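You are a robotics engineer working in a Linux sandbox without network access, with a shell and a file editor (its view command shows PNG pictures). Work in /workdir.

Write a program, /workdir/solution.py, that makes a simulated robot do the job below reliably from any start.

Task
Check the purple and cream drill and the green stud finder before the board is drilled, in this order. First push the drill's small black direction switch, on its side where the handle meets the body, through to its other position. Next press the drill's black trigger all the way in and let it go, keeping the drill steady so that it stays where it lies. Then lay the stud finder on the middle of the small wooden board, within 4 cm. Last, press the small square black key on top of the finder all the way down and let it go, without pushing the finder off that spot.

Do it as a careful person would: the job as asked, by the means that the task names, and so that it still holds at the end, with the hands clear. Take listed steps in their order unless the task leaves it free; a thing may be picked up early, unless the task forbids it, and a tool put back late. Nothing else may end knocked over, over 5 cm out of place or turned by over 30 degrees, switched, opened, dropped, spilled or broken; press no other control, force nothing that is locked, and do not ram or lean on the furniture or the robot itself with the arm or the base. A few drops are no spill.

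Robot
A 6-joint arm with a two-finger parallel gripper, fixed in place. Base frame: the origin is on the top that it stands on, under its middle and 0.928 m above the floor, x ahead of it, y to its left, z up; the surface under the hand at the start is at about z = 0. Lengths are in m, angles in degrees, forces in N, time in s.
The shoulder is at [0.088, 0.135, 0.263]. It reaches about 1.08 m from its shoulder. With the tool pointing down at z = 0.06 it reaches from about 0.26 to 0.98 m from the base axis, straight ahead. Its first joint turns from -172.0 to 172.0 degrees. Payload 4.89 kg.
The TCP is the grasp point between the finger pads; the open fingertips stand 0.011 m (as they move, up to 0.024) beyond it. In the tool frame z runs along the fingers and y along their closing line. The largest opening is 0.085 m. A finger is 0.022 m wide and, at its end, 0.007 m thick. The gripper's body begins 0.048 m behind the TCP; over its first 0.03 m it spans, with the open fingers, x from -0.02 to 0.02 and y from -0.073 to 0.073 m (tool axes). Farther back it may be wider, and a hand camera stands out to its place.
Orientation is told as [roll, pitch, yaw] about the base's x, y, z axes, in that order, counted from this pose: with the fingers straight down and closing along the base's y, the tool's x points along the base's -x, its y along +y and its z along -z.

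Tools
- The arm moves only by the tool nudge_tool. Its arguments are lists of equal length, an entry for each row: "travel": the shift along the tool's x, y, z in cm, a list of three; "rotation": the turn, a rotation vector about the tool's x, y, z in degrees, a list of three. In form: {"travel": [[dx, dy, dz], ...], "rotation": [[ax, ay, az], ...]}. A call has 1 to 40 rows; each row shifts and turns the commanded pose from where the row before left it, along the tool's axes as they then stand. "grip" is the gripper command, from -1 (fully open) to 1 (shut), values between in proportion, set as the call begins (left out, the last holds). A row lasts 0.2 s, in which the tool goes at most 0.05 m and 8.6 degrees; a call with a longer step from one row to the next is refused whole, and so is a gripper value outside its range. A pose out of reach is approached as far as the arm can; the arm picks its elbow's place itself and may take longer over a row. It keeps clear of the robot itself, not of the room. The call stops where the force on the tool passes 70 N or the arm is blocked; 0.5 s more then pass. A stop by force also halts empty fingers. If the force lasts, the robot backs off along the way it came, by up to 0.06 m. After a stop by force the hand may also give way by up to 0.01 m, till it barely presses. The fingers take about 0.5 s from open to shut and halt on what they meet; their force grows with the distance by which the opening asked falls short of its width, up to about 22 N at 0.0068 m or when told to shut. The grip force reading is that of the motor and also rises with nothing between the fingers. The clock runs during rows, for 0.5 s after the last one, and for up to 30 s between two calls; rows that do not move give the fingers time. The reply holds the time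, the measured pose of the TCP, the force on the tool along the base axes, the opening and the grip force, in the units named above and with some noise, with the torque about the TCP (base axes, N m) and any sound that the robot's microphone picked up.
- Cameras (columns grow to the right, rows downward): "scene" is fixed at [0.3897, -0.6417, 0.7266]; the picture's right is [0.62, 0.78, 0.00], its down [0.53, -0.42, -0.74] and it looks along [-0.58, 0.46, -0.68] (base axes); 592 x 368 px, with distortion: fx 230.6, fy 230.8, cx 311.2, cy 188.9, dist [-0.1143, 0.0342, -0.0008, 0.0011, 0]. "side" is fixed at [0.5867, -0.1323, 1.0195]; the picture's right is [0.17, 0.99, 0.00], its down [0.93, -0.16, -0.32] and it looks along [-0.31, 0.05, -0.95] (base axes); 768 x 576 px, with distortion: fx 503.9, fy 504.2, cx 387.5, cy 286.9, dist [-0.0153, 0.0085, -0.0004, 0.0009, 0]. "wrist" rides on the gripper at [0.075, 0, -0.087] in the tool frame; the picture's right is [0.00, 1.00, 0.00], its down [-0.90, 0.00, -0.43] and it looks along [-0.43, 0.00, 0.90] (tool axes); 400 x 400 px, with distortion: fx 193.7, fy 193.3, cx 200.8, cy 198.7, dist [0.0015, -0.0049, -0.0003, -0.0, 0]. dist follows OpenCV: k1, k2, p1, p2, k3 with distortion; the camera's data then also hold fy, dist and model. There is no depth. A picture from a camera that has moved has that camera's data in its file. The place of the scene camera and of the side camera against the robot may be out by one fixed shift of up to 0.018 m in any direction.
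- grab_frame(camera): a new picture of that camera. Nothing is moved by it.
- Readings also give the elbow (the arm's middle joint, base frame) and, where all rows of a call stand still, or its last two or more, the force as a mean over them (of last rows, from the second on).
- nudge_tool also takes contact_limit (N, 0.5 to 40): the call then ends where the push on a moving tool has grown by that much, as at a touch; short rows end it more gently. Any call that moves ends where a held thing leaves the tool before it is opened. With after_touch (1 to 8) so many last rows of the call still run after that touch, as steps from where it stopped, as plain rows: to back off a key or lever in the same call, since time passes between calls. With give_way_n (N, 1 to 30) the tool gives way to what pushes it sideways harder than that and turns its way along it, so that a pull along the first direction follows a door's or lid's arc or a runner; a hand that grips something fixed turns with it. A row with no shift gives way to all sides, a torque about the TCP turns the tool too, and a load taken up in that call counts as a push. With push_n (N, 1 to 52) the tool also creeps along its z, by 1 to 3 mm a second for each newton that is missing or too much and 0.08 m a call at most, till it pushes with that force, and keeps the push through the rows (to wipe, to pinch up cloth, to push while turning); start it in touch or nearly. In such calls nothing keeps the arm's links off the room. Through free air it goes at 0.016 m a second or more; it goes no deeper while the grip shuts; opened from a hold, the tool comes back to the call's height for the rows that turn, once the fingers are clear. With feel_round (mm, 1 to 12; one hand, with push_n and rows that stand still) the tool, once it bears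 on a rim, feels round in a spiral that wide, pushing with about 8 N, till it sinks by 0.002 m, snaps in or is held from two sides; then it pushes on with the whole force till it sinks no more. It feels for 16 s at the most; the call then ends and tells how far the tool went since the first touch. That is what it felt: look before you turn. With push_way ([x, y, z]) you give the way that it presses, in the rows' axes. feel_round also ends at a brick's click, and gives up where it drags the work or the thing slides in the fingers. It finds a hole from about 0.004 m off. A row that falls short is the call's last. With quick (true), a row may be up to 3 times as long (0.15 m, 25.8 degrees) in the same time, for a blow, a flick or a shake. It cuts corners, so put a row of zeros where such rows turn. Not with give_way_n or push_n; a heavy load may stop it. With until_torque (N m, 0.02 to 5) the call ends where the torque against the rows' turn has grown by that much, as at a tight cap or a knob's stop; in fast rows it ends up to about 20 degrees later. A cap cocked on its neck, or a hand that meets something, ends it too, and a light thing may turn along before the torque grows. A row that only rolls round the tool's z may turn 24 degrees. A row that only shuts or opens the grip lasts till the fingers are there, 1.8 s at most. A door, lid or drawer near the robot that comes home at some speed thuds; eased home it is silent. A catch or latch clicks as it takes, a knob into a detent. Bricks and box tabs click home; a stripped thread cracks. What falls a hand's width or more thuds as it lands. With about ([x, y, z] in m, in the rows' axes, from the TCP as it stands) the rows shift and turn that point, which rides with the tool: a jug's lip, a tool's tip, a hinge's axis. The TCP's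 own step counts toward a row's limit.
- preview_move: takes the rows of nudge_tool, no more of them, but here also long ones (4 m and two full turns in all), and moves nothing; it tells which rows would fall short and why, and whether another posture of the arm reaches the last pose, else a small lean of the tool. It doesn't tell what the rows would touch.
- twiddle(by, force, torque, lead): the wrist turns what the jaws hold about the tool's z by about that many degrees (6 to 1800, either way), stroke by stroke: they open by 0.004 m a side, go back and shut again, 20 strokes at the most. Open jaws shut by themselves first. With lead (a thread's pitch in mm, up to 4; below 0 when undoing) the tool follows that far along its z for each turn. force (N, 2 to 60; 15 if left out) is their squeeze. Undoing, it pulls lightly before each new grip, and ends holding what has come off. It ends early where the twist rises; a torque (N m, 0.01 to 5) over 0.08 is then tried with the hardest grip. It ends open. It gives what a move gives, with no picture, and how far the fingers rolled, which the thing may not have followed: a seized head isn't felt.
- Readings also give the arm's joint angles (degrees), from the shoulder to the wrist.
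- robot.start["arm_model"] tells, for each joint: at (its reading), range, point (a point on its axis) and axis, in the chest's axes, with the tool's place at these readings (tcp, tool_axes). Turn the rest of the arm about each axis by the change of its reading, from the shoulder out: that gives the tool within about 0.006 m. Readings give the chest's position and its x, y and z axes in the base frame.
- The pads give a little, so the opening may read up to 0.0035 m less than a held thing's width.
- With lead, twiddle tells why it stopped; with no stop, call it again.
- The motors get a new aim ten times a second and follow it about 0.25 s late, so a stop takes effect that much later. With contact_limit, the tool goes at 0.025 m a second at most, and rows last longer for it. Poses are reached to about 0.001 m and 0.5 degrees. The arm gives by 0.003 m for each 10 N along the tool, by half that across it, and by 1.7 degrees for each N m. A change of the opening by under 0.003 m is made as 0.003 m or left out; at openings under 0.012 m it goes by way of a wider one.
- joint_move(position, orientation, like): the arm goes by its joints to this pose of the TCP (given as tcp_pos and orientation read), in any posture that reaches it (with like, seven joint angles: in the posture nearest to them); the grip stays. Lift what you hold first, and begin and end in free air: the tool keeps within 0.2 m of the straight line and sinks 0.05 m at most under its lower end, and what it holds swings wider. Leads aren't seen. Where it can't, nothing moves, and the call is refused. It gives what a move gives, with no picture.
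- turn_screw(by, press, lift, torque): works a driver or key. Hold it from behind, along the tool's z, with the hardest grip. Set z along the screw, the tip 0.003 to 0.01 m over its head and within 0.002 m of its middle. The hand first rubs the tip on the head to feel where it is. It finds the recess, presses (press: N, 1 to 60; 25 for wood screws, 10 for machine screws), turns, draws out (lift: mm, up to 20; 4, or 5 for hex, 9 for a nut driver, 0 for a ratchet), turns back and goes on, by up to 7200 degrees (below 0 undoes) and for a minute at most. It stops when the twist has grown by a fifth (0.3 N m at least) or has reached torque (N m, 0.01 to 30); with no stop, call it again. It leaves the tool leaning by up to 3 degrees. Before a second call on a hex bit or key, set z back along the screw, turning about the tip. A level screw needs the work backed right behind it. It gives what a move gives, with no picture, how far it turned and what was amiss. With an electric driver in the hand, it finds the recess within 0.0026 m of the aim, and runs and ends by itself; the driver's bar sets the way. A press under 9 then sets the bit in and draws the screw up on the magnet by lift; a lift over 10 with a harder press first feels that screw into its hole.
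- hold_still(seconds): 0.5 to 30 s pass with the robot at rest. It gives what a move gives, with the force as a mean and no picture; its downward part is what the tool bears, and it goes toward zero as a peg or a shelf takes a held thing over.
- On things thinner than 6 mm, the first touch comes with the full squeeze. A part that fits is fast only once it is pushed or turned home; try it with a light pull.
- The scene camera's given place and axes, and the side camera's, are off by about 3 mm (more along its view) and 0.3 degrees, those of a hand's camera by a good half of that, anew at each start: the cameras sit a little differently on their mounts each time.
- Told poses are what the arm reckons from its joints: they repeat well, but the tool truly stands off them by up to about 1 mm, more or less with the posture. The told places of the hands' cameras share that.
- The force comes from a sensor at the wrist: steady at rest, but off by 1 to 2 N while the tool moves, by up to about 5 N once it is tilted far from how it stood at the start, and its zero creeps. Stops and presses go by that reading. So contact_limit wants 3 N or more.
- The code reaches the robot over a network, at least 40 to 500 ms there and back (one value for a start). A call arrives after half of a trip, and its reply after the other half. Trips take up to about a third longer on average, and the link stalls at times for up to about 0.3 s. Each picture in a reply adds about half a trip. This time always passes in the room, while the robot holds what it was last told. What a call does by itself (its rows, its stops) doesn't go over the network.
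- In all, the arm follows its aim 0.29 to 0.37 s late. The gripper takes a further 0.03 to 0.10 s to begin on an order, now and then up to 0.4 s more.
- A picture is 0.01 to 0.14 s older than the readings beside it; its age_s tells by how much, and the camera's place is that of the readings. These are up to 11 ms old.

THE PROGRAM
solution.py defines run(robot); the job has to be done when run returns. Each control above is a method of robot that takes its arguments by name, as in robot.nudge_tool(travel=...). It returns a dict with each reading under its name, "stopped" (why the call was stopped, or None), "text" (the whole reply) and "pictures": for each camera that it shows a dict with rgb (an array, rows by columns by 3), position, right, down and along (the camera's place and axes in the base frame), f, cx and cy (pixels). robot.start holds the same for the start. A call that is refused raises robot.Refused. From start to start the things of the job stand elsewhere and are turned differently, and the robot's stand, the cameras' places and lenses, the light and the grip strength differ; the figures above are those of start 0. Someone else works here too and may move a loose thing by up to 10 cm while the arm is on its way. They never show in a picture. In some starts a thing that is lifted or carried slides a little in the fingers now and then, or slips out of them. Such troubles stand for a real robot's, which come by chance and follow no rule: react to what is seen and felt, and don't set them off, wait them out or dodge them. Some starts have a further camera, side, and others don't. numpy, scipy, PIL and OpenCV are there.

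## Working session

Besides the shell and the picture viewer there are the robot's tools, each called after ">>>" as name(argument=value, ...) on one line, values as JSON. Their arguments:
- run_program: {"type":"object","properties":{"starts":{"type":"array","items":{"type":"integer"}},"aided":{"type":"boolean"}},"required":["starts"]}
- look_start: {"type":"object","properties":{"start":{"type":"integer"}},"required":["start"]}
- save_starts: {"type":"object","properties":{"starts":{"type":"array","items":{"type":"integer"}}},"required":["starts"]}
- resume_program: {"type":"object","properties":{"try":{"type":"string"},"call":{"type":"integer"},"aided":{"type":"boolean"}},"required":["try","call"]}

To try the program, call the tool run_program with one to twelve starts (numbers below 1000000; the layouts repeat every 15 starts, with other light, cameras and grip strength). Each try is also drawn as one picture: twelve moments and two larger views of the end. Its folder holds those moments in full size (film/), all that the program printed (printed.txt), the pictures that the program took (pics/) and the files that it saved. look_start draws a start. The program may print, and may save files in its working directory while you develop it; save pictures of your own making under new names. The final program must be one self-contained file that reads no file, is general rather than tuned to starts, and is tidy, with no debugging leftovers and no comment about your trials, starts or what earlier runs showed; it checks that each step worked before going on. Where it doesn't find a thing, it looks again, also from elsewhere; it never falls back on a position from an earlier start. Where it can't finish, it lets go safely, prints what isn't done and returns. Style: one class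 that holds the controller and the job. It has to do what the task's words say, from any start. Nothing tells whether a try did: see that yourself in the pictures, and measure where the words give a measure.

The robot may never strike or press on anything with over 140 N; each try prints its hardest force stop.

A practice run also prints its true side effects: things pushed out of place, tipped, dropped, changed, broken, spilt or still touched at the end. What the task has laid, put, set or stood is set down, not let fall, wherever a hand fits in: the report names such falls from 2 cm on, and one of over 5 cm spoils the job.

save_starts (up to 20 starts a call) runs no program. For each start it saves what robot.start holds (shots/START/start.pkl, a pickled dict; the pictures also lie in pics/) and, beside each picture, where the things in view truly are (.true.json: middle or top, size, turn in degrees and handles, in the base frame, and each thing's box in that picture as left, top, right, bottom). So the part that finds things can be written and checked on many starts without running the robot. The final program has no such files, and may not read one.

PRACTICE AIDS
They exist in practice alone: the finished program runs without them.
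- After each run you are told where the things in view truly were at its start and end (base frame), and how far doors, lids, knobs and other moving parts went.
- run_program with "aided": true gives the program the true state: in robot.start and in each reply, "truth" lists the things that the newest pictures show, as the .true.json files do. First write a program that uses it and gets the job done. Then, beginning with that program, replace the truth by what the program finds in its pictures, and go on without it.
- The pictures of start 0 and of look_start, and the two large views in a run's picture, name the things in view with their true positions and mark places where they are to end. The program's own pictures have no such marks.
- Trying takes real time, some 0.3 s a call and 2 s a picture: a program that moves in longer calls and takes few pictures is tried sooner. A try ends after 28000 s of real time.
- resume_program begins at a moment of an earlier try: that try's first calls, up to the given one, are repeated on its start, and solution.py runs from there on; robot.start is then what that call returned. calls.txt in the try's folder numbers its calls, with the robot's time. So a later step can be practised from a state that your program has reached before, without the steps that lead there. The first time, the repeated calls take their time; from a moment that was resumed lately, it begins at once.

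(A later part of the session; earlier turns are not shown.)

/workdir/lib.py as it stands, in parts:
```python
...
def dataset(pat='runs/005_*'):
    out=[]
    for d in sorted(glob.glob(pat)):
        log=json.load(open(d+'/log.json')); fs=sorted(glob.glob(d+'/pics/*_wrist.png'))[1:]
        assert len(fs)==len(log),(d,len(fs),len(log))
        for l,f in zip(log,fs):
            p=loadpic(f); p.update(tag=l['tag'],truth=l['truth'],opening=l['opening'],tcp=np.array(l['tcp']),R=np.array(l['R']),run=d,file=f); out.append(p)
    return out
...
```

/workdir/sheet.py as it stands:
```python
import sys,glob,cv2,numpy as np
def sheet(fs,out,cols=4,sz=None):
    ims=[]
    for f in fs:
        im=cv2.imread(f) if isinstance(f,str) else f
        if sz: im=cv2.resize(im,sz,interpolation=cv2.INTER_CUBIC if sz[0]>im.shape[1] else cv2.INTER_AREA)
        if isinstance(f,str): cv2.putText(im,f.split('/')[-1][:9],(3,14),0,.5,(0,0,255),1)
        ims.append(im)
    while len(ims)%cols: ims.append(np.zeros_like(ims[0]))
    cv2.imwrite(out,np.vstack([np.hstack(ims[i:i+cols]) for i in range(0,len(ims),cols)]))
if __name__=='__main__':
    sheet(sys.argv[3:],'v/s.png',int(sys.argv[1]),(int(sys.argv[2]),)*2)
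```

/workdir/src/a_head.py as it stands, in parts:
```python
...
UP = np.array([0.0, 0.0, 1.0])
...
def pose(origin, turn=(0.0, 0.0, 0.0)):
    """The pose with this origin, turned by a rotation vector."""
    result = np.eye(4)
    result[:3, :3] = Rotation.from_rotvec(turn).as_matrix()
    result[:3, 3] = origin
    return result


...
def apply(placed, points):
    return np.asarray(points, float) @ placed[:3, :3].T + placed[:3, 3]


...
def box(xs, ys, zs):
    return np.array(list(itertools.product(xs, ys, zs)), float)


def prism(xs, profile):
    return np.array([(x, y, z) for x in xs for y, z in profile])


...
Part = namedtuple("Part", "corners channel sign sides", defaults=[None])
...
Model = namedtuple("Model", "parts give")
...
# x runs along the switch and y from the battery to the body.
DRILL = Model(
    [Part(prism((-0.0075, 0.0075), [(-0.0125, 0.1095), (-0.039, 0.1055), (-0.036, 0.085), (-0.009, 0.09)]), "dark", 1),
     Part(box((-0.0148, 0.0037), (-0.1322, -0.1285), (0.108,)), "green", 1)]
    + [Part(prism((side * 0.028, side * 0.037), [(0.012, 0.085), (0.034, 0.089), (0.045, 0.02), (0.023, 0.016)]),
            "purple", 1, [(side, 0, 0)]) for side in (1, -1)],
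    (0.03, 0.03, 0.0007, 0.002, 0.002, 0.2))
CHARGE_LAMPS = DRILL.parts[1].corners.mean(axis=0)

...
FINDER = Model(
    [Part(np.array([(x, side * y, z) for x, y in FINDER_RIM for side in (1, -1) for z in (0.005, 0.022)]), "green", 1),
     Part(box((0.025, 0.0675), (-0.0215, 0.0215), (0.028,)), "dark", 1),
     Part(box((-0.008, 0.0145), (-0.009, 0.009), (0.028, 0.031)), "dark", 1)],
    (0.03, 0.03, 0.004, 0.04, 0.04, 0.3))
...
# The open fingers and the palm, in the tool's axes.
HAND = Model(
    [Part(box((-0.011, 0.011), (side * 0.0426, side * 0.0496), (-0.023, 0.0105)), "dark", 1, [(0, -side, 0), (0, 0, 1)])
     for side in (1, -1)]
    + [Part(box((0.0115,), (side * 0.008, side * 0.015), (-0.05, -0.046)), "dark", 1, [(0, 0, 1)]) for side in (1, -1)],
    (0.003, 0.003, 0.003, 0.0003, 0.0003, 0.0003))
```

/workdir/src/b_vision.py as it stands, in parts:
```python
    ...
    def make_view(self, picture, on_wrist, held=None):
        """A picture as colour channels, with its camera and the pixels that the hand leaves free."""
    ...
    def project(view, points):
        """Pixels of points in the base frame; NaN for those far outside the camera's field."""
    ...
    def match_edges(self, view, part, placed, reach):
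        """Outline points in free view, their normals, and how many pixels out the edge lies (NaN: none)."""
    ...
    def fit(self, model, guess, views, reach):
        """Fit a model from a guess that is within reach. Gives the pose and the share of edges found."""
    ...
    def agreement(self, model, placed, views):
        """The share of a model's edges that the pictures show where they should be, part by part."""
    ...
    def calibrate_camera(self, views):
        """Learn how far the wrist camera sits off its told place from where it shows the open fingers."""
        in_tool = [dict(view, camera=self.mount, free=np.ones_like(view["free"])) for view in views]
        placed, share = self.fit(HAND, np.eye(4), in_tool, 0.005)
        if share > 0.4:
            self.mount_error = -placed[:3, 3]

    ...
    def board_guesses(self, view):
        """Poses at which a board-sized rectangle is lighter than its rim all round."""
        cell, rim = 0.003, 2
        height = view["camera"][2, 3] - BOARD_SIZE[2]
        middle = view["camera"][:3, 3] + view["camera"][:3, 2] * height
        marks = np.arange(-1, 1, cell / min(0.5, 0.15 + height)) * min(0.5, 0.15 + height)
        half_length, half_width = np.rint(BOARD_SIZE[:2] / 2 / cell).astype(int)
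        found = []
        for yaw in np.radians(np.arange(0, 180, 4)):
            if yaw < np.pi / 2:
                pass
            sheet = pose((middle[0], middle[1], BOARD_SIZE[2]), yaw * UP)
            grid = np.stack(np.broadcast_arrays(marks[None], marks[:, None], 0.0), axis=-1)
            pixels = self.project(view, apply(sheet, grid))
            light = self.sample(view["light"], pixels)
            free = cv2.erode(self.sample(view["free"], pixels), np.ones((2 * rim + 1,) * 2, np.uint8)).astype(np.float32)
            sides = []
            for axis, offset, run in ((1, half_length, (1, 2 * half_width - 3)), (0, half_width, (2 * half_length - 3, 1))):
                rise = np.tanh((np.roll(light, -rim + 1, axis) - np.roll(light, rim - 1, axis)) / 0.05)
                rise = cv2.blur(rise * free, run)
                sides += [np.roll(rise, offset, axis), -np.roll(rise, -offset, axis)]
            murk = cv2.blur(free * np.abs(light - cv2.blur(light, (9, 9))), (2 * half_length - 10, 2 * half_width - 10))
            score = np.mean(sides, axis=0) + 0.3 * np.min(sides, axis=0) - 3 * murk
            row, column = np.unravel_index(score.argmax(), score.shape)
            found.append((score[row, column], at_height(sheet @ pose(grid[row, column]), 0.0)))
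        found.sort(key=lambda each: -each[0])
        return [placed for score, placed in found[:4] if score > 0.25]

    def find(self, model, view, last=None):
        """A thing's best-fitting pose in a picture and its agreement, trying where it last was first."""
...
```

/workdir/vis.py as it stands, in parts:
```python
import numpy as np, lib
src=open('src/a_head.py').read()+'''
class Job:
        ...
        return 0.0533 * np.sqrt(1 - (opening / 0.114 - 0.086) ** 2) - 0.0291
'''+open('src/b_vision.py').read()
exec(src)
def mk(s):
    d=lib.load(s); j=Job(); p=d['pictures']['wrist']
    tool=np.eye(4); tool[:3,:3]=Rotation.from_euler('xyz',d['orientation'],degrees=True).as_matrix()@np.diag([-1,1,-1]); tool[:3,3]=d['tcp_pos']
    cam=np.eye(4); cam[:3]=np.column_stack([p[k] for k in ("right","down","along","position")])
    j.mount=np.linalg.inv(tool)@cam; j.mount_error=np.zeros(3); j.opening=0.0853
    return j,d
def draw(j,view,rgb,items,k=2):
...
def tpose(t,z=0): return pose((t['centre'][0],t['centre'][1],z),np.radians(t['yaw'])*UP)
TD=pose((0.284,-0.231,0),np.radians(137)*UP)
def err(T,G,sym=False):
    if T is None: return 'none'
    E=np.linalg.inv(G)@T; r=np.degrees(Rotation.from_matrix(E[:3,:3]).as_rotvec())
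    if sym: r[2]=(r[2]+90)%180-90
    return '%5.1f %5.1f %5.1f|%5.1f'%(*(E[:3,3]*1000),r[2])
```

View /workdir/v/s.png

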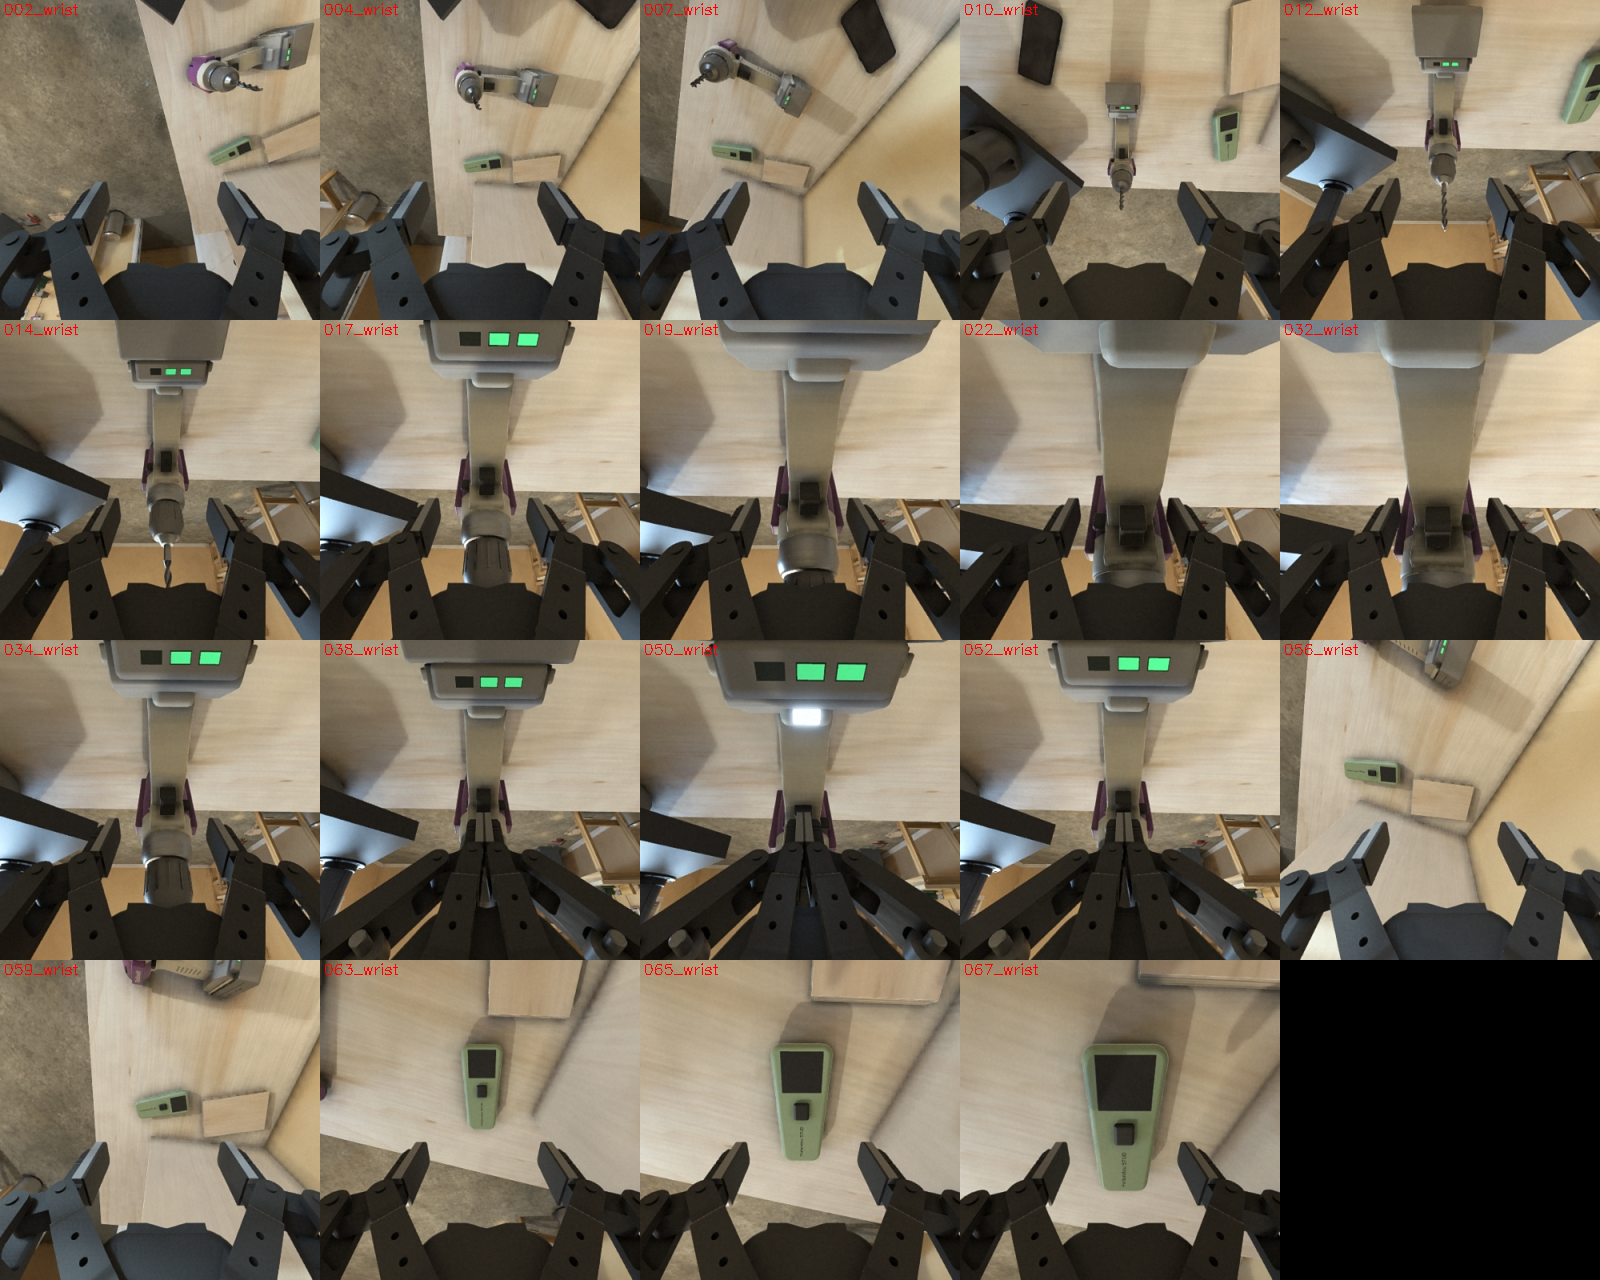

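View /workdir/start0/pics/000_side.png

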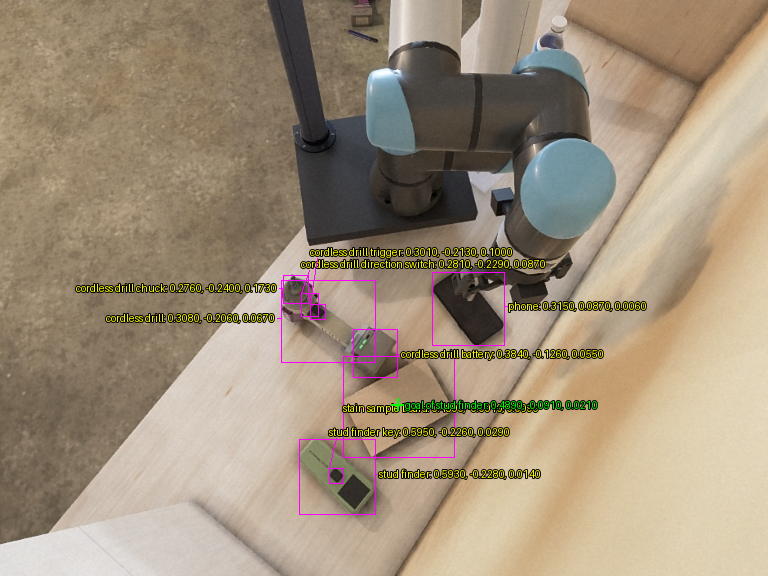

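```bash
cd /workdir && python3 - <<'E'
import re
s=open('src/a_head.py').read()
old=s[s.index("HAND = Model("):]
new='''HAND = Model(
    [Part(box((-0.0101, 0.0087), (side * 0.0426, side * 0.048), (-0.022, 0.0116)), "dark", 1, [(0, -side, 0), (0, 0, 1)])
     for side in (1, -1)]
    + [Part(box((0.0115,), (side * 0.009, side * 0.014), (-0.052, -0.049)), "dark", 1, [(0, 0, 1)]) for side in (1, -1)],
    (0.003, 0.003, 0.003, 0.0003, 0.0003, 0.0003))
'''
open('src/a_head.py','w').write(s.replace(old,new))
s=open('src/b_vision.py').read()
s=s.replace("            if yaw < np.pi / 2:\n                pass\n","")
open('src/b_vision.py','w').write(s)
E
cat > t4.py <<'E'
from vis import *
import time,sys
S=lib.dataset()
def job(run):
    j,d=mk(int(run.split('start')[1]))
    vs=[j.make_view(p,True) for p in S if p['run']==run and p['tag']=='look']
    j.calibrate_camera(vs); return j
if __name__=='__main__':
  for run in sorted({p['run'] for p in S}):
    j=job(run); print(run,(j.mount_error*1000).round(1))
    for p in S:
        if p['run']!=run or p['tag'] not in ('look','top','in0.20','in0.12','in0.06','in0.03','in0.00'): continue
        j.opening=p['opening']; v=j.make_view(p,True); t=time.time()
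        T,q=j.find(DRILL,v); t1=time.time()-t
        T2,q2=j.fit(DRILL,TD,[v],0.006)
        print('  %-7s'%p['tag'],err(T,TD),'%.2f %.1fs'%(q,t1),'   from truth',err(T2,TD),'%.2f'%q2)
E
python3 t4.py
```

```text
runs/005_start0 [ 3.4  0.4 -2.5]
  look     -3.4  -0.2   0.0|  1.7 0.34 0.5s    from truth  -2.5  -0.2   0.0|  1.2 0.32
  look     -2.7  -3.7   0.0|  0.6 0.27 0.3s    from truth  -2.6  -3.7   0.0|  0.5 0.27
  look     -2.3   1.4   0.0|  0.7 0.40 0.1s    from truth  -2.3   1.4   0.0|  0.7 0.40
  top       1.1  -4.5   0.0| -0.8 0.45 0.1s    from truth   1.1  -1.9  -0.0| -0.9 0.43
  in0.20   -0.4  -2.8  -0.1|  0.6 0.46 0.7s    from truth  -0.4  -2.8  -0.1|  0.7 0.42
  in0.12   -0.4  -2.4  -0.3|  0.3 0.37 0.5s    from truth  -0.5  -2.3  -0.3|  0.5 0.39
  in0.06   -1.4  -2.8  -0.2|  4.9 0.35 0.6s    from truth   0.5  -2.5  -0.5| -0.3 0.34
  in0.03   -2.2  -3.0   2.0|  0.6 0.37 0.5s    from truth  -2.6  -3.0   1.8|  0.8 0.35
  in0.00  -57.4  47.8  -0.0| 33.6 0.29 0.2s    from truth  -0.7   9.5  -0.0| -0.1 0.27
runs/005_start1 [-0.4 -1.2  1.2]
  look     -2.2  -1.2  -0.0|  1.8 0.44 0.2s    from truth  -2.2  -1.2  -0.0|  1.8 0.42
  look     -3.4  -0.7  -0.0|  2.7 0.28 0.1s    from truth  -2.4   1.6   0.0|  1.2 0.32
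  look     -2.0   2.5   0.0|  0.4 0.39 0.1s    from truth  -2.0   2.5   0.0|  0.3 0.40
  top      -1.0  -0.3  -0.0| -0.1 0.63 0.3s    from truth  -0.8  -0.4  -0.0| -0.7 0.66
  in0.20   -1.1  -1.8  -0.2| -0.3 0.44 0.5s    from truth  -0.9  -1.9  -0.2| -0.8 0.39
  in0.12   -1.9  -1.4  -0.3|  0.3 0.50 0.5s    from truth  -1.9  -1.5  -0.3|  0.3 0.49
  in0.06   -1.6  -1.5  -0.1| -0.4 0.37 0.5s    from truth  -2.3  -1.5  -0.1| -0.0 0.38
  in0.03  none 0.00 0.0s    from truth  -2.2   7.7  -0.1|  0.2 0.39
  in0.00  -60.2  47.6   0.0| 36.8 0.27 0.5s    from truth  -2.2  11.7  -0.1| -1.2 0.31
runs/005_start2 [ 1.2  0.2 -1. ]
  look     -3.4  -1.5  -0.0|  2.2 0.44 0.5s    from truth  -3.4  -1.5  -0.0|  2.2 0.44
  look     -2.6  -2.0  -0.0|  0.9 0.27 0.2s    from truth  -2.5  -1.9  -0.0|  0.8 0.27
  look     -2.0   0.6   0.0|  0.4 0.39 0.1s    from truth  -2.0   0.6   0.0|  0.3 0.39
  top       2.1  -0.3  -0.0| -1.1 0.59 0.2s    from truth   2.0  -0.3  -0.0| -0.9 0.56
  in0.20    1.5  -0.9  -0.2| -0.5 0.47 0.5s    from truth   1.6  -0.9  -0.2| -0.6 0.47
  in0.12    0.6  -0.8  -0.2|  0.5 0.46 0.5s    from truth   0.6  -0.7  -0.2|  0.5 0.45
  in0.06    1.4  -1.0  -0.1| -0.2 0.38 0.5s    from truth   1.4  -1.1  -0.1| -0.2 0.38
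  in0.03    1.0  10.1  -0.8| -0.6 0.45 0.5s    from truth  -1.1  -2.5  -0.1|  2.5 0.26
  in0.00  -56.0  49.0   0.0| 34.7 0.31 0.4s    from truth   1.1  11.9   0.1| -0.6 0.35
runs/005_start4 [-0.7  0.6 -1.5]
  look     -3.6  -0.3  -0.0|  1.1 0.38 0.5s    from truth  -3.3  -0.4  -0.0|  0.9 0.39
  look     -3.1  -2.0  -0.0|  1.8 0.22 0.1s    from truth  -1.2  -1.3   0.0|  0.5 0.23
  look     -0.6   1.3   0.0| -0.3 0.42 0.1s    from truth  -0.6   1.3   0.0| -0.2 0.42
  top       2.3  -0.5  -0.0| -1.5 0.48 0.2s    from truth   2.2  -0.4  -0.0| -1.3 0.47
  in0.20    0.1  -1.2  -0.1|  0.6 0.43 0.5s    from truth   0.1  -1.2  -0.1|  0.5 0.40
  in0.12    0.3  -1.2  -0.3|  0.3 0.38 0.5s    from truth   0.3  -1.1  -0.3|  0.3 0.38
  in0.06   -0.3  -1.2  -0.1| -0.0 0.32 0.5s    from truth  -0.3  -1.2  -0.2| -0.0 0.32
  in0.03  -40.5  76.2   0.0|-37.0 0.26 0.4s    from truth  -0.2   7.8  -0.3|  0.6 0.35
  in0.00  -41.1  56.0  -0.0| -4.3 0.34 0.6s    from truth   0.7  11.6  -0.2| -0.7 0.33
runs/005_start5 [1.6 0.7 0.2]
  look     -1.8  -2.6  -0.0|  1.5 0.48 0.5s    from truth  -1.3  -1.6  -0.0|  1.2 0.40
  look     -0.5  -1.3  -0.0|  0.5 0.29 0.2s    from truth  -0.5  -1.3  -0.0|  0.5 0.29
  look     -0.9   0.9   0.0|  0.1 0.43 0.1s    from truth  -0.8   0.9   0.0|  0.2 0.43
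  top       1.5  -2.6  -0.0| -0.5 0.57 0.5s    from truth   1.6  -2.7  -0.0| -0.7 0.57
  in0.20    0.8  -2.8  -0.1|  0.4 0.50 0.5s    from truth   1.1  -2.7  -0.1|  0.1 0.44
  in0.12    0.5  -1.9  -0.3|  0.3 0.42 0.5s    from truth   0.5  -1.9  -0.3|  0.3 0.42
  in0.06    0.7  -2.1  -0.4| -0.1 0.38 0.5s    from truth   0.0  -2.0  -0.4|  0.2 0.36
  in0.03  -63.6  68.8  -0.0| 40.0 0.26 0.1s    from truth   0.1   7.2  -0.1|  0.5 0.29
  in0.00  -62.3  58.2   0.0| 40.9 0.28 0.2s    from truth   0.9  10.7  -0.4| -0.3 0.34
runs/005_start6 [-0.8 -3.2 -0.1]
  look     -2.4  -2.4  -0.0|  1.7 0.41 0.5s    from truth  -2.5  -2.4  -0.0|  1.7 0.41
  look     -2.4   1.1   0.0|  1.1 0.33 0.3s    from truth  -2.4   1.1   0.0|  1.1 0.33
  look     -1.5   2.3   0.0|  0.2 0.36 0.1s    from truth  -1.5   2.3   0.0|  0.2 0.36
  top       0.8  -0.9  -0.0|  0.0 0.54 0.8s    from truth   0.9  -1.0  -0.0| -0.5 0.51
  in0.20    0.1  -2.1  -0.1|  0.3 0.40 0.5s    from truth  -0.1  -2.1  -0.1|  0.5 0.37
  in0.12   -0.4  -1.4  -0.2|  0.6 0.46 0.6s    from truth  -0.4  -1.5  -0.2|  0.6 0.46
  in0.06    0.6  -1.9  -0.3| -0.2 0.39 0.5s    from truth  -0.2  -1.8  -0.3|  0.1 0.36
  in0.03   -6.6  11.9  -0.1|-13.8 0.42 0.4s    from truth  -0.5   7.7  -0.1|  0.5 0.32
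  in0.00  -12.2  85.5   0.0| 19.7 0.24 0.1s    from truth  -0.3  10.7  -0.0| -0.9 0.29
```

```bash
cd /workdir && cat > t5.py <<'E'
from t4 import *
from sheet import sheet
run=sys.argv[1]; tags=sys.argv[2].split(',')
j=job('runs/005_start'+run); ims=[]
for p in S:
    if p['run'].endswith(run) and p['tag'] in tags:
        j.opening=p['opening']; v=j.make_view(p,True)
        c=j.project(v,apply(TD,[0,-0.05,0.09])); k=4
        im=draw(j,v,p['rgb'],[],k)
        for part in DRILL.parts:
            u=j.project(v,apply(TD,part.corners))
            if np.isfinite(u).all(): cv2.polylines(im,[cv2.convexHull(((u+.5)*k-.5).astype(np.int32))],True,(0,255,255),1)
        im=cv2.getRectSubPix(im,(500,900),(float(c[0]*k),float(c[1]*k)-60)); ims.append(im)
sheet(ims,'v/s.png',len(ims))
E
python3 t5.py 1 top,in0.20,in0.12
```

```text
(no output)
```

View /workdir/v/s.png

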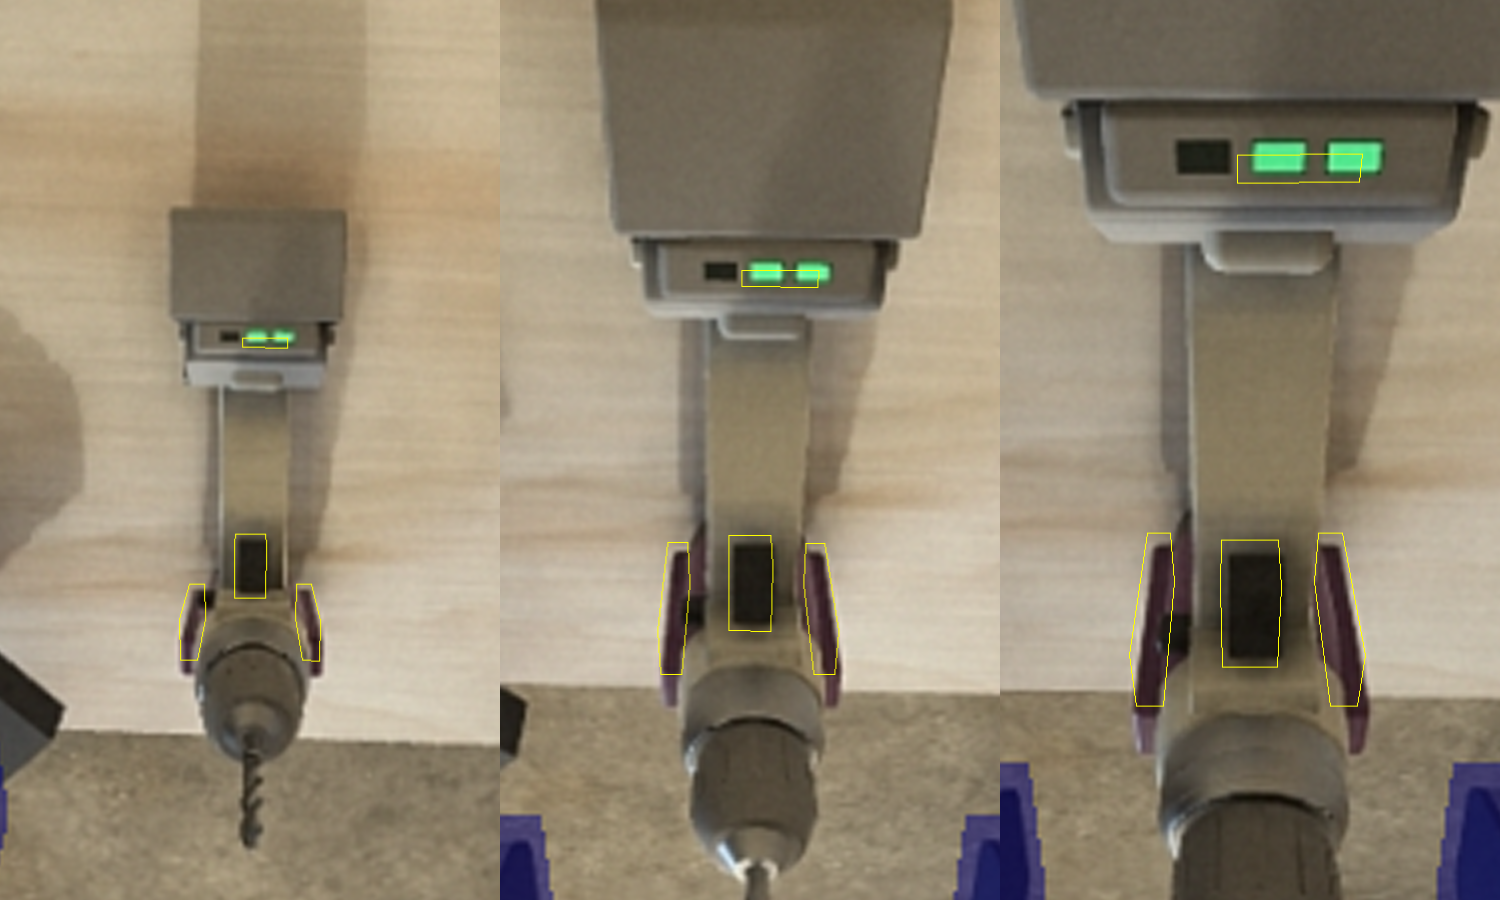

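```bash
cd /workdir && sed -i 's/TD=pose((0.284,-0.231,0),np.radians(137)\*UP)/TD=pose((0.284,-0.2315,0),np.radians(136.6)*UP)/' vis.py && cat > cal.py <<'E'
from t4 import *
from scipy.optimize import least_squares
def sdist(poly,pts):
    h=poly[cv2.convexHull(poly.astype(np.float32),returnPoints=False).ravel()]
    e=np.roll(h,-1,0)-h; L=np.linalg.norm(e,axis=1); h=h[L>1e-6]; e=e[L>1e-6]; n=np.c_[e[:,1],-e[:,0]]/np.linalg.norm(e,axis=1)[:,None]
    n*=np.sign(((h-h.mean(0))*n).sum(1))[:,None]
    return ((pts[:,None]-h[None])*n[None]).sum(2).max(1)
def bundle(make,a0,sig,groups,psig=(1.5,1.5,0.6,0.3),iters=4,reach=0.004):
    a=np.array(a0,float); P=np.zeros((len(groups),4)); n=len(a)
    def T(g,p): return g[2]@pose(p[:3]/1000,np.radians(p[3])*UP)
    for it in range(iters):
        M=make(a/1000); obs=[]
        for gi,g in enumerate(groups):
            j=g[0]
            for v in g[1]:
                for k,part in enumerate(M.parts):
                    X,N,o=j.match_edges(v,part,T(g,P[gi]),reach); ok=np.isfinite(o)
                    if ok.sum(): obs.append((gi,v,k,j.project(v,apply(T(g,P[gi]),X[ok]))+N[ok]*o[ok,None]))
        def res(x):
            M=make(x[:n]/1000); Q=x[n:].reshape(-1,4); Ts=[T(g,q) for g,q in zip(groups,Q)]
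            r=[sdist(np.nan_to_num(Job.project(v,apply(Ts[gi],M.parts[k].corners))),t) for gi,v,k,t in obs]
            r=np.concatenate(r); r=np.sign(r)*np.sqrt(np.log1p((r/0.7)**2))*0.5
            return np.r_[r,(x[:n]-a0)/sig,(Q/psig).ravel(),Q.mean(0)*5]
        s=least_squares(res,np.r_[a,P.ravel()],max_nfev=5,diff_step=None,x_scale=1.0); a=s.x[:n]; P=s.x[n:].reshape(-1,4)
        print(it,round(s.cost),a.round(1).tolist(),flush=True)
    print(P.round(1)); return a,[T(g,p) for g,p in zip(groups,P)]
def drill(a):
    w=a[0]; tp=a[1:9].reshape(4,2); l=a[9:14]; pw=a[14]; pp=a[15:23].reshape(4,2)
    return Model([Part(prism((-w,w),tp),'dark',1),Part(box(l[:2],l[2:4],l[4:]),'green',1)]+[Part(prism((s*0.028,s*pw),pp),'purple',1,[(s,0,0)]) for s in (1,-1)],DRILL.give)
if __name__=='__main__':
    G=[]
    for run in sorted({p['run'] for p in S}):
        j=job(run); vs=[]
        for p in S:
            if p['run']==run and p['tag'] in ('look','top','in0.20','in0.12','in0.06'):
                j.opening=p['opening']; vs.append(j.make_view(p,True))
        G.append((j,vs,TD))
    a0=[6.8,-13.5,109,-37,105.5,-35,88,-10,92, -15.5,3.,-134,-130,108, 35.5, 12,85,34,89,45,20,23,16]
    a,Ts=bundle(drill,np.array(a0),3,G)
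    import pickle; pickle.dump((a,Ts),open('v/drill.pkl','wb'))
    from sheet import sheet
    M=drill(a/1000); ims=[]
    for gi in (1,):
      j,vs,_=G[gi]; ps=[p for p in S if p['run']==sorted({p['run'] for p in S})[gi] and p['tag'] in ('look','top','in0.20','in0.12','in0.06')]
      for v,p in zip(vs,ps):
        k=4; im=draw(j,v,p['rgb'],[(M,Ts[gi])],k); c=j.project(v,apply(TD,[0,-0.03,0.09]))
        ims.append(cv2.getRectSubPix(im,(460,560),(float(c[0]*k),float(c[1]*k)-(60 if p['tag']!='look' else 0))))
        print(p['tag'],round(j.agreement(M,Ts[gi],[v]),2))
    sheet(ims,'v/s.png',4)
E
time python3 cal.py
```

```text
0 155 [7.0, -13.8, 107.7, -36.5, 105.2, -35.1, 89.2, -12.7, 95.3, -15.8, 4.1, -134.7, -130.2, 108.0, 35.0, 16.3, 91.3, 34.8, 94.4, 46.9, 20.7, 30.0, 16.6]
1 173 [7.0, -14.4, 108.1, -36.6, 104.9, -35.0, 89.1, -12.2, 95.9, -15.8, 4.1, -134.7, -130.2, 108.0, 35.5, 17.7, 96.1, 34.3, 96.6, 46.1, 21.0, 32.3, 18.7]
2 182 [7.0, -14.2, 108.0, -36.6, 104.9, -35.1, 89.1, -12.3, 95.8, -15.8, 4.1, -134.7, -130.2, 108.0, 35.6, 17.5, 98.9, 34.0, 98.3, 46.1, 20.8, 32.5, 18.3]
3 185 [7.0, -14.3, 108.0, -36.6, 104.8, -35.0, 89.1, -12.3, 96.0, -15.8, 4.1, -134.7, -130.2, 108.0, 35.6, 17.9, 98.2, 33.4, 100.0, 46.2, 20.8, 33.0, 18.4]
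[[ 0.6 -0.7 -0.2  0. ]
 [-1.1  0.2  0.  -0.1]
 [ 1.7  0.8  0.3  0.1]
 [ 1.2  0.5  0.3 -0.2]
 [ 1.5 -0.3 -0.2 -0.1]
 [ 0.9 -0.1  0.2  0.1]]
look 0.5
look 0.63
look 0.58
top 0.76
in0.20 1.0
in0.12 1.0
in0.06 0.9
real	0m18.741s
user	0m19.579s
sys	0m0.428s
```

View /workdir/v/s.png

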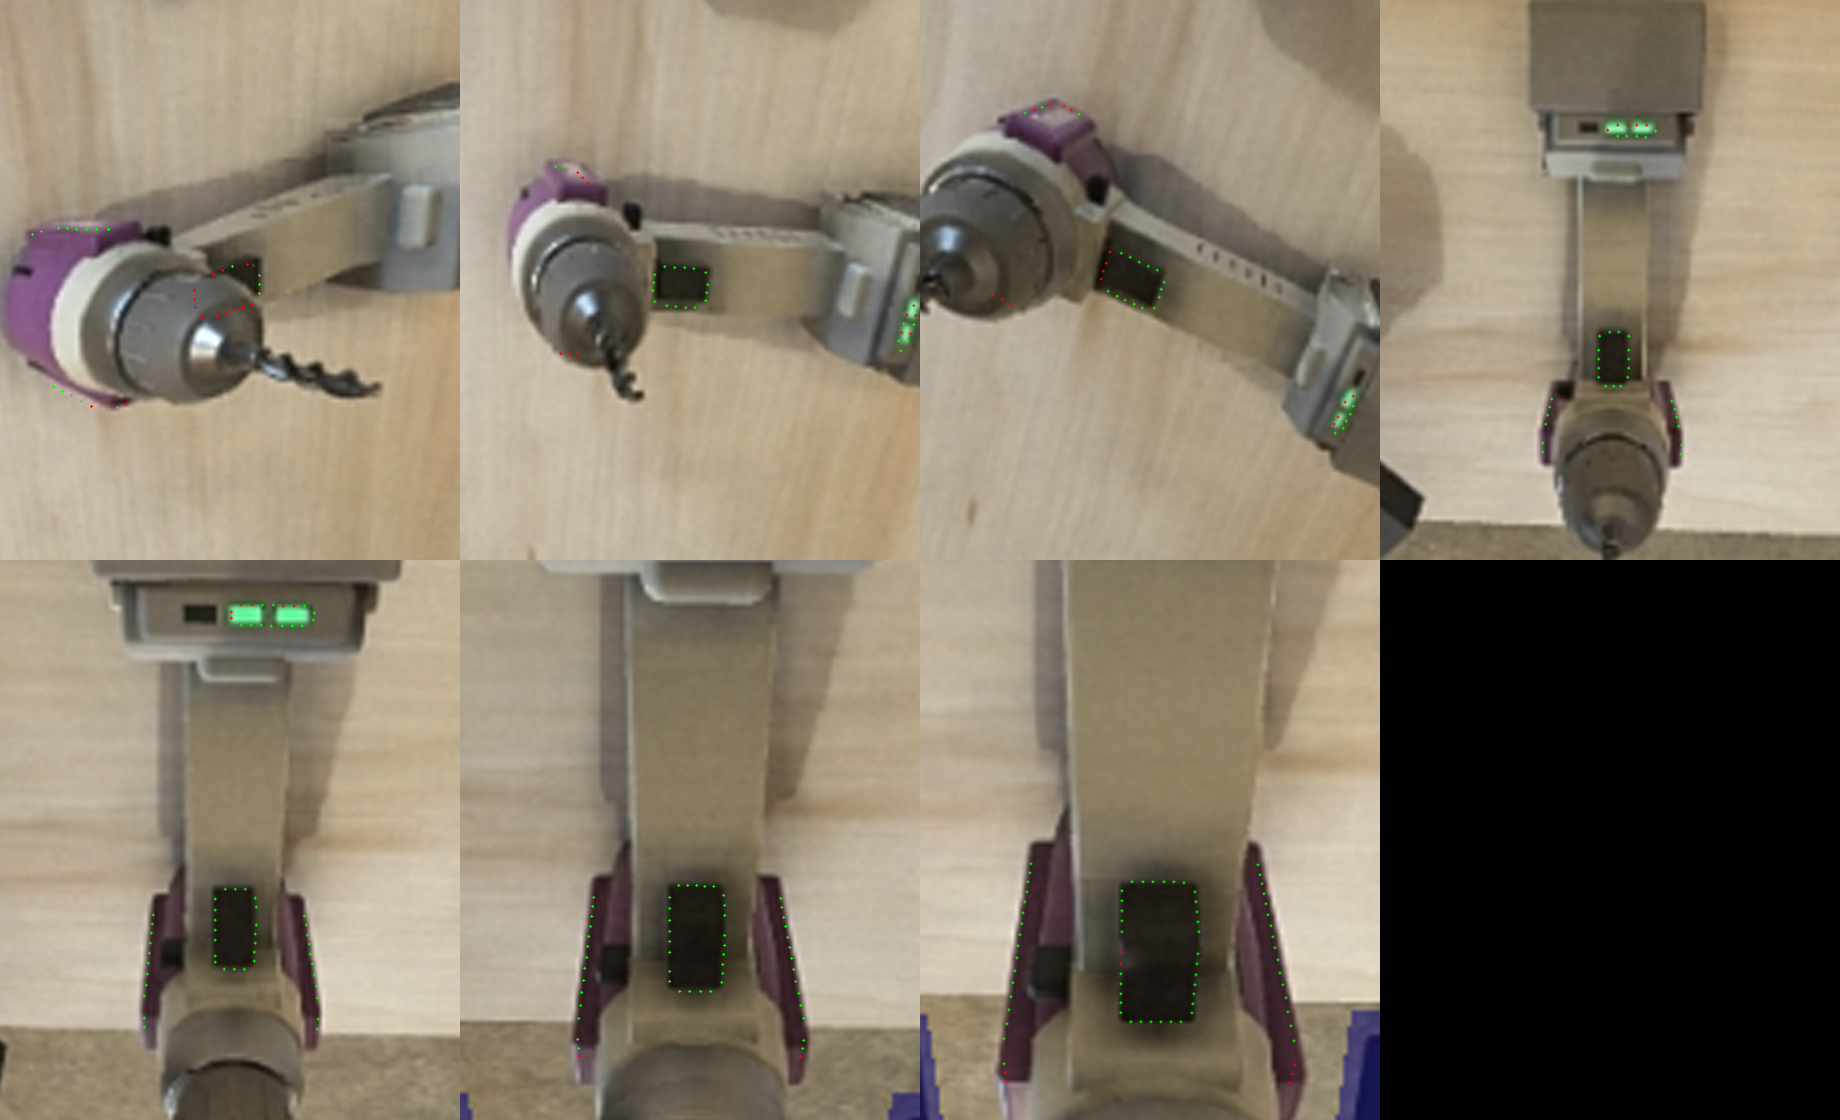

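```bash
cd /workdir && python3 - <<'E'
s=open('src/a_head.py').read()
old=s[s.index("DRILL = Model("):s.index("CHARGE_LAMPS =")]
new='''DRILL = Model(
    [Part(prism((-0.007, 0.007), [(-0.0143, 0.108), (-0.0366, 0.1048), (-0.035, 0.089), (-0.0123, 0.096)]), "dark", 1),
     Part(box((-0.0158, 0.0041), (-0.1347, -0.1302), (0.108,)), "green", 1)]
    + [Part(prism((side * 0.028, side * 0.0356), [(0.018, 0.098), (0.033, 0.1), (0.046, 0.021), (0.033, 0.018)]),
            "purple", 1, [(side, 0, 0)]) for side in (1, -1)],
    (0.03, 0.03, 0.0007, 0.002, 0.002, 0.2))
'''
open('src/a_head.py','w').write(s.replace(old,new))
E
cat > cal2.py <<'E'
from cal import *
from sheet import sheet
def finder(a):
    rim=a[:12].reshape(6,2); z=a[12:14]; d=a[14:18]; k=a[18:22]
    return Model([Part(np.array([(x,s*y,zz) for x,y in rim for s in (1,-1) for zz in z]),'green',1),
      Part(np.array([(d[0],s*d[2],0.028) for s in(1,-1)]+[(d[1],s*d[3],0.028) for s in(1,-1)]),'dark',1),
      Part(box(k[:2],(-k[2],k[2]),(0.028,k[3])),'dark',1)],FINDER.give)
G=[];PS=[]
for run in sorted({p['run'] for p in S}):
    j=job(run); vs=[]; ps=[]
    for p in S:
        if p['run']==run and p['tag'] in ('board','finder','f0.20','f0.11','f0.06'):
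            if run.endswith('6') and p['tag']=='f0.06': continue
            j.opening=p['opening']; vs.append(j.make_view(p,True)); ps.append(p); t=p['truth']['stud finder']
    G.append((j,vs,tpose(t))); PS.append(ps)
a0=np.array([-75,15,-72,23,-64,26.5,62,31.5,71,28,75,19, 5,22, 25,67.5,21.5,21.5, -8,14.5,9,31.])
a,Ts=bundle(finder,a0,2,G,psig=(1.5,1.5,0.8,0.5))
M=finder(a/1000); ims=[]
for gi in (1,2):
    j,vs,_=G[gi]
    for v,p in list(zip(vs,PS[gi]))[1:]:
        k=3; im=draw(j,v,p['rgb'],[(M,Ts[gi])],k); c=j.project(v,apply(Ts[gi],[0.01,0,0.02]))
        ims.append(cv2.getRectSubPix(im,(420,620),(float(c[0]*k),float(c[1]*k))))
        print(p['tag'],round(j.agreement(M,Ts[gi],[v]),2))
sheet(ims,'v/s.png',4)
E
time python3 cal2.py
```

```text
0 163 [-74.2, 15.3, -70.7, 22.1, -63.7, 25.7, 63.5, 31.9, 71.9, 29.0, 75.1, 20.6, 4.6, 24.1, 25.7, 67.6, 21.4, 21.5, -7.3, 13.9, 8.4, 30.2]
1 158 [-74.2, 15.4, -70.9, 22.0, -63.9, 25.7, 64.2, 31.9, 71.7, 28.7, 75.2, 21.4, 4.6, 24.1, 25.7, 67.6, 21.4, 21.5, -7.4, 13.9, 8.5, 30.2]
2 157 [-74.2, 15.4, -70.9, 22.0, -64.0, 25.7, 64.3, 31.9, 71.8, 28.6, 75.2, 21.4, 4.5, 24.1, 25.6, 67.6, 21.4, 21.5, -7.3, 13.8, 8.5, 30.2]
3 157 [-74.2, 15.4, -70.9, 21.9, -64.0, 25.7, 64.3, 31.9, 71.8, 28.6, 75.2, 21.4, 4.5, 24.1, 25.6, 67.6, 21.4, 21.5, -7.3, 13.8, 8.5, 30.2]
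[[-0.4 -0.2  0.2  0.1]
 [-0.3 -0.8  0.3 -0.1]
 [-1.7 -0.   0.5  0. ]
 [ 1.  -0.   0.1  0.1]
 [ 1.  -0.4 -0.1 -0.4]
 [ 0.7  1.  -0.1 -0.3]]
finder 0.52
f0.20 1.0
f0.11 1.0
f0.06 0.87
finder 1.0
f0.20 1.0
f0.11 1.0
f0.06 1.0
real	0m11.351s
user	0m12.910s
sys	0m0.283s
```

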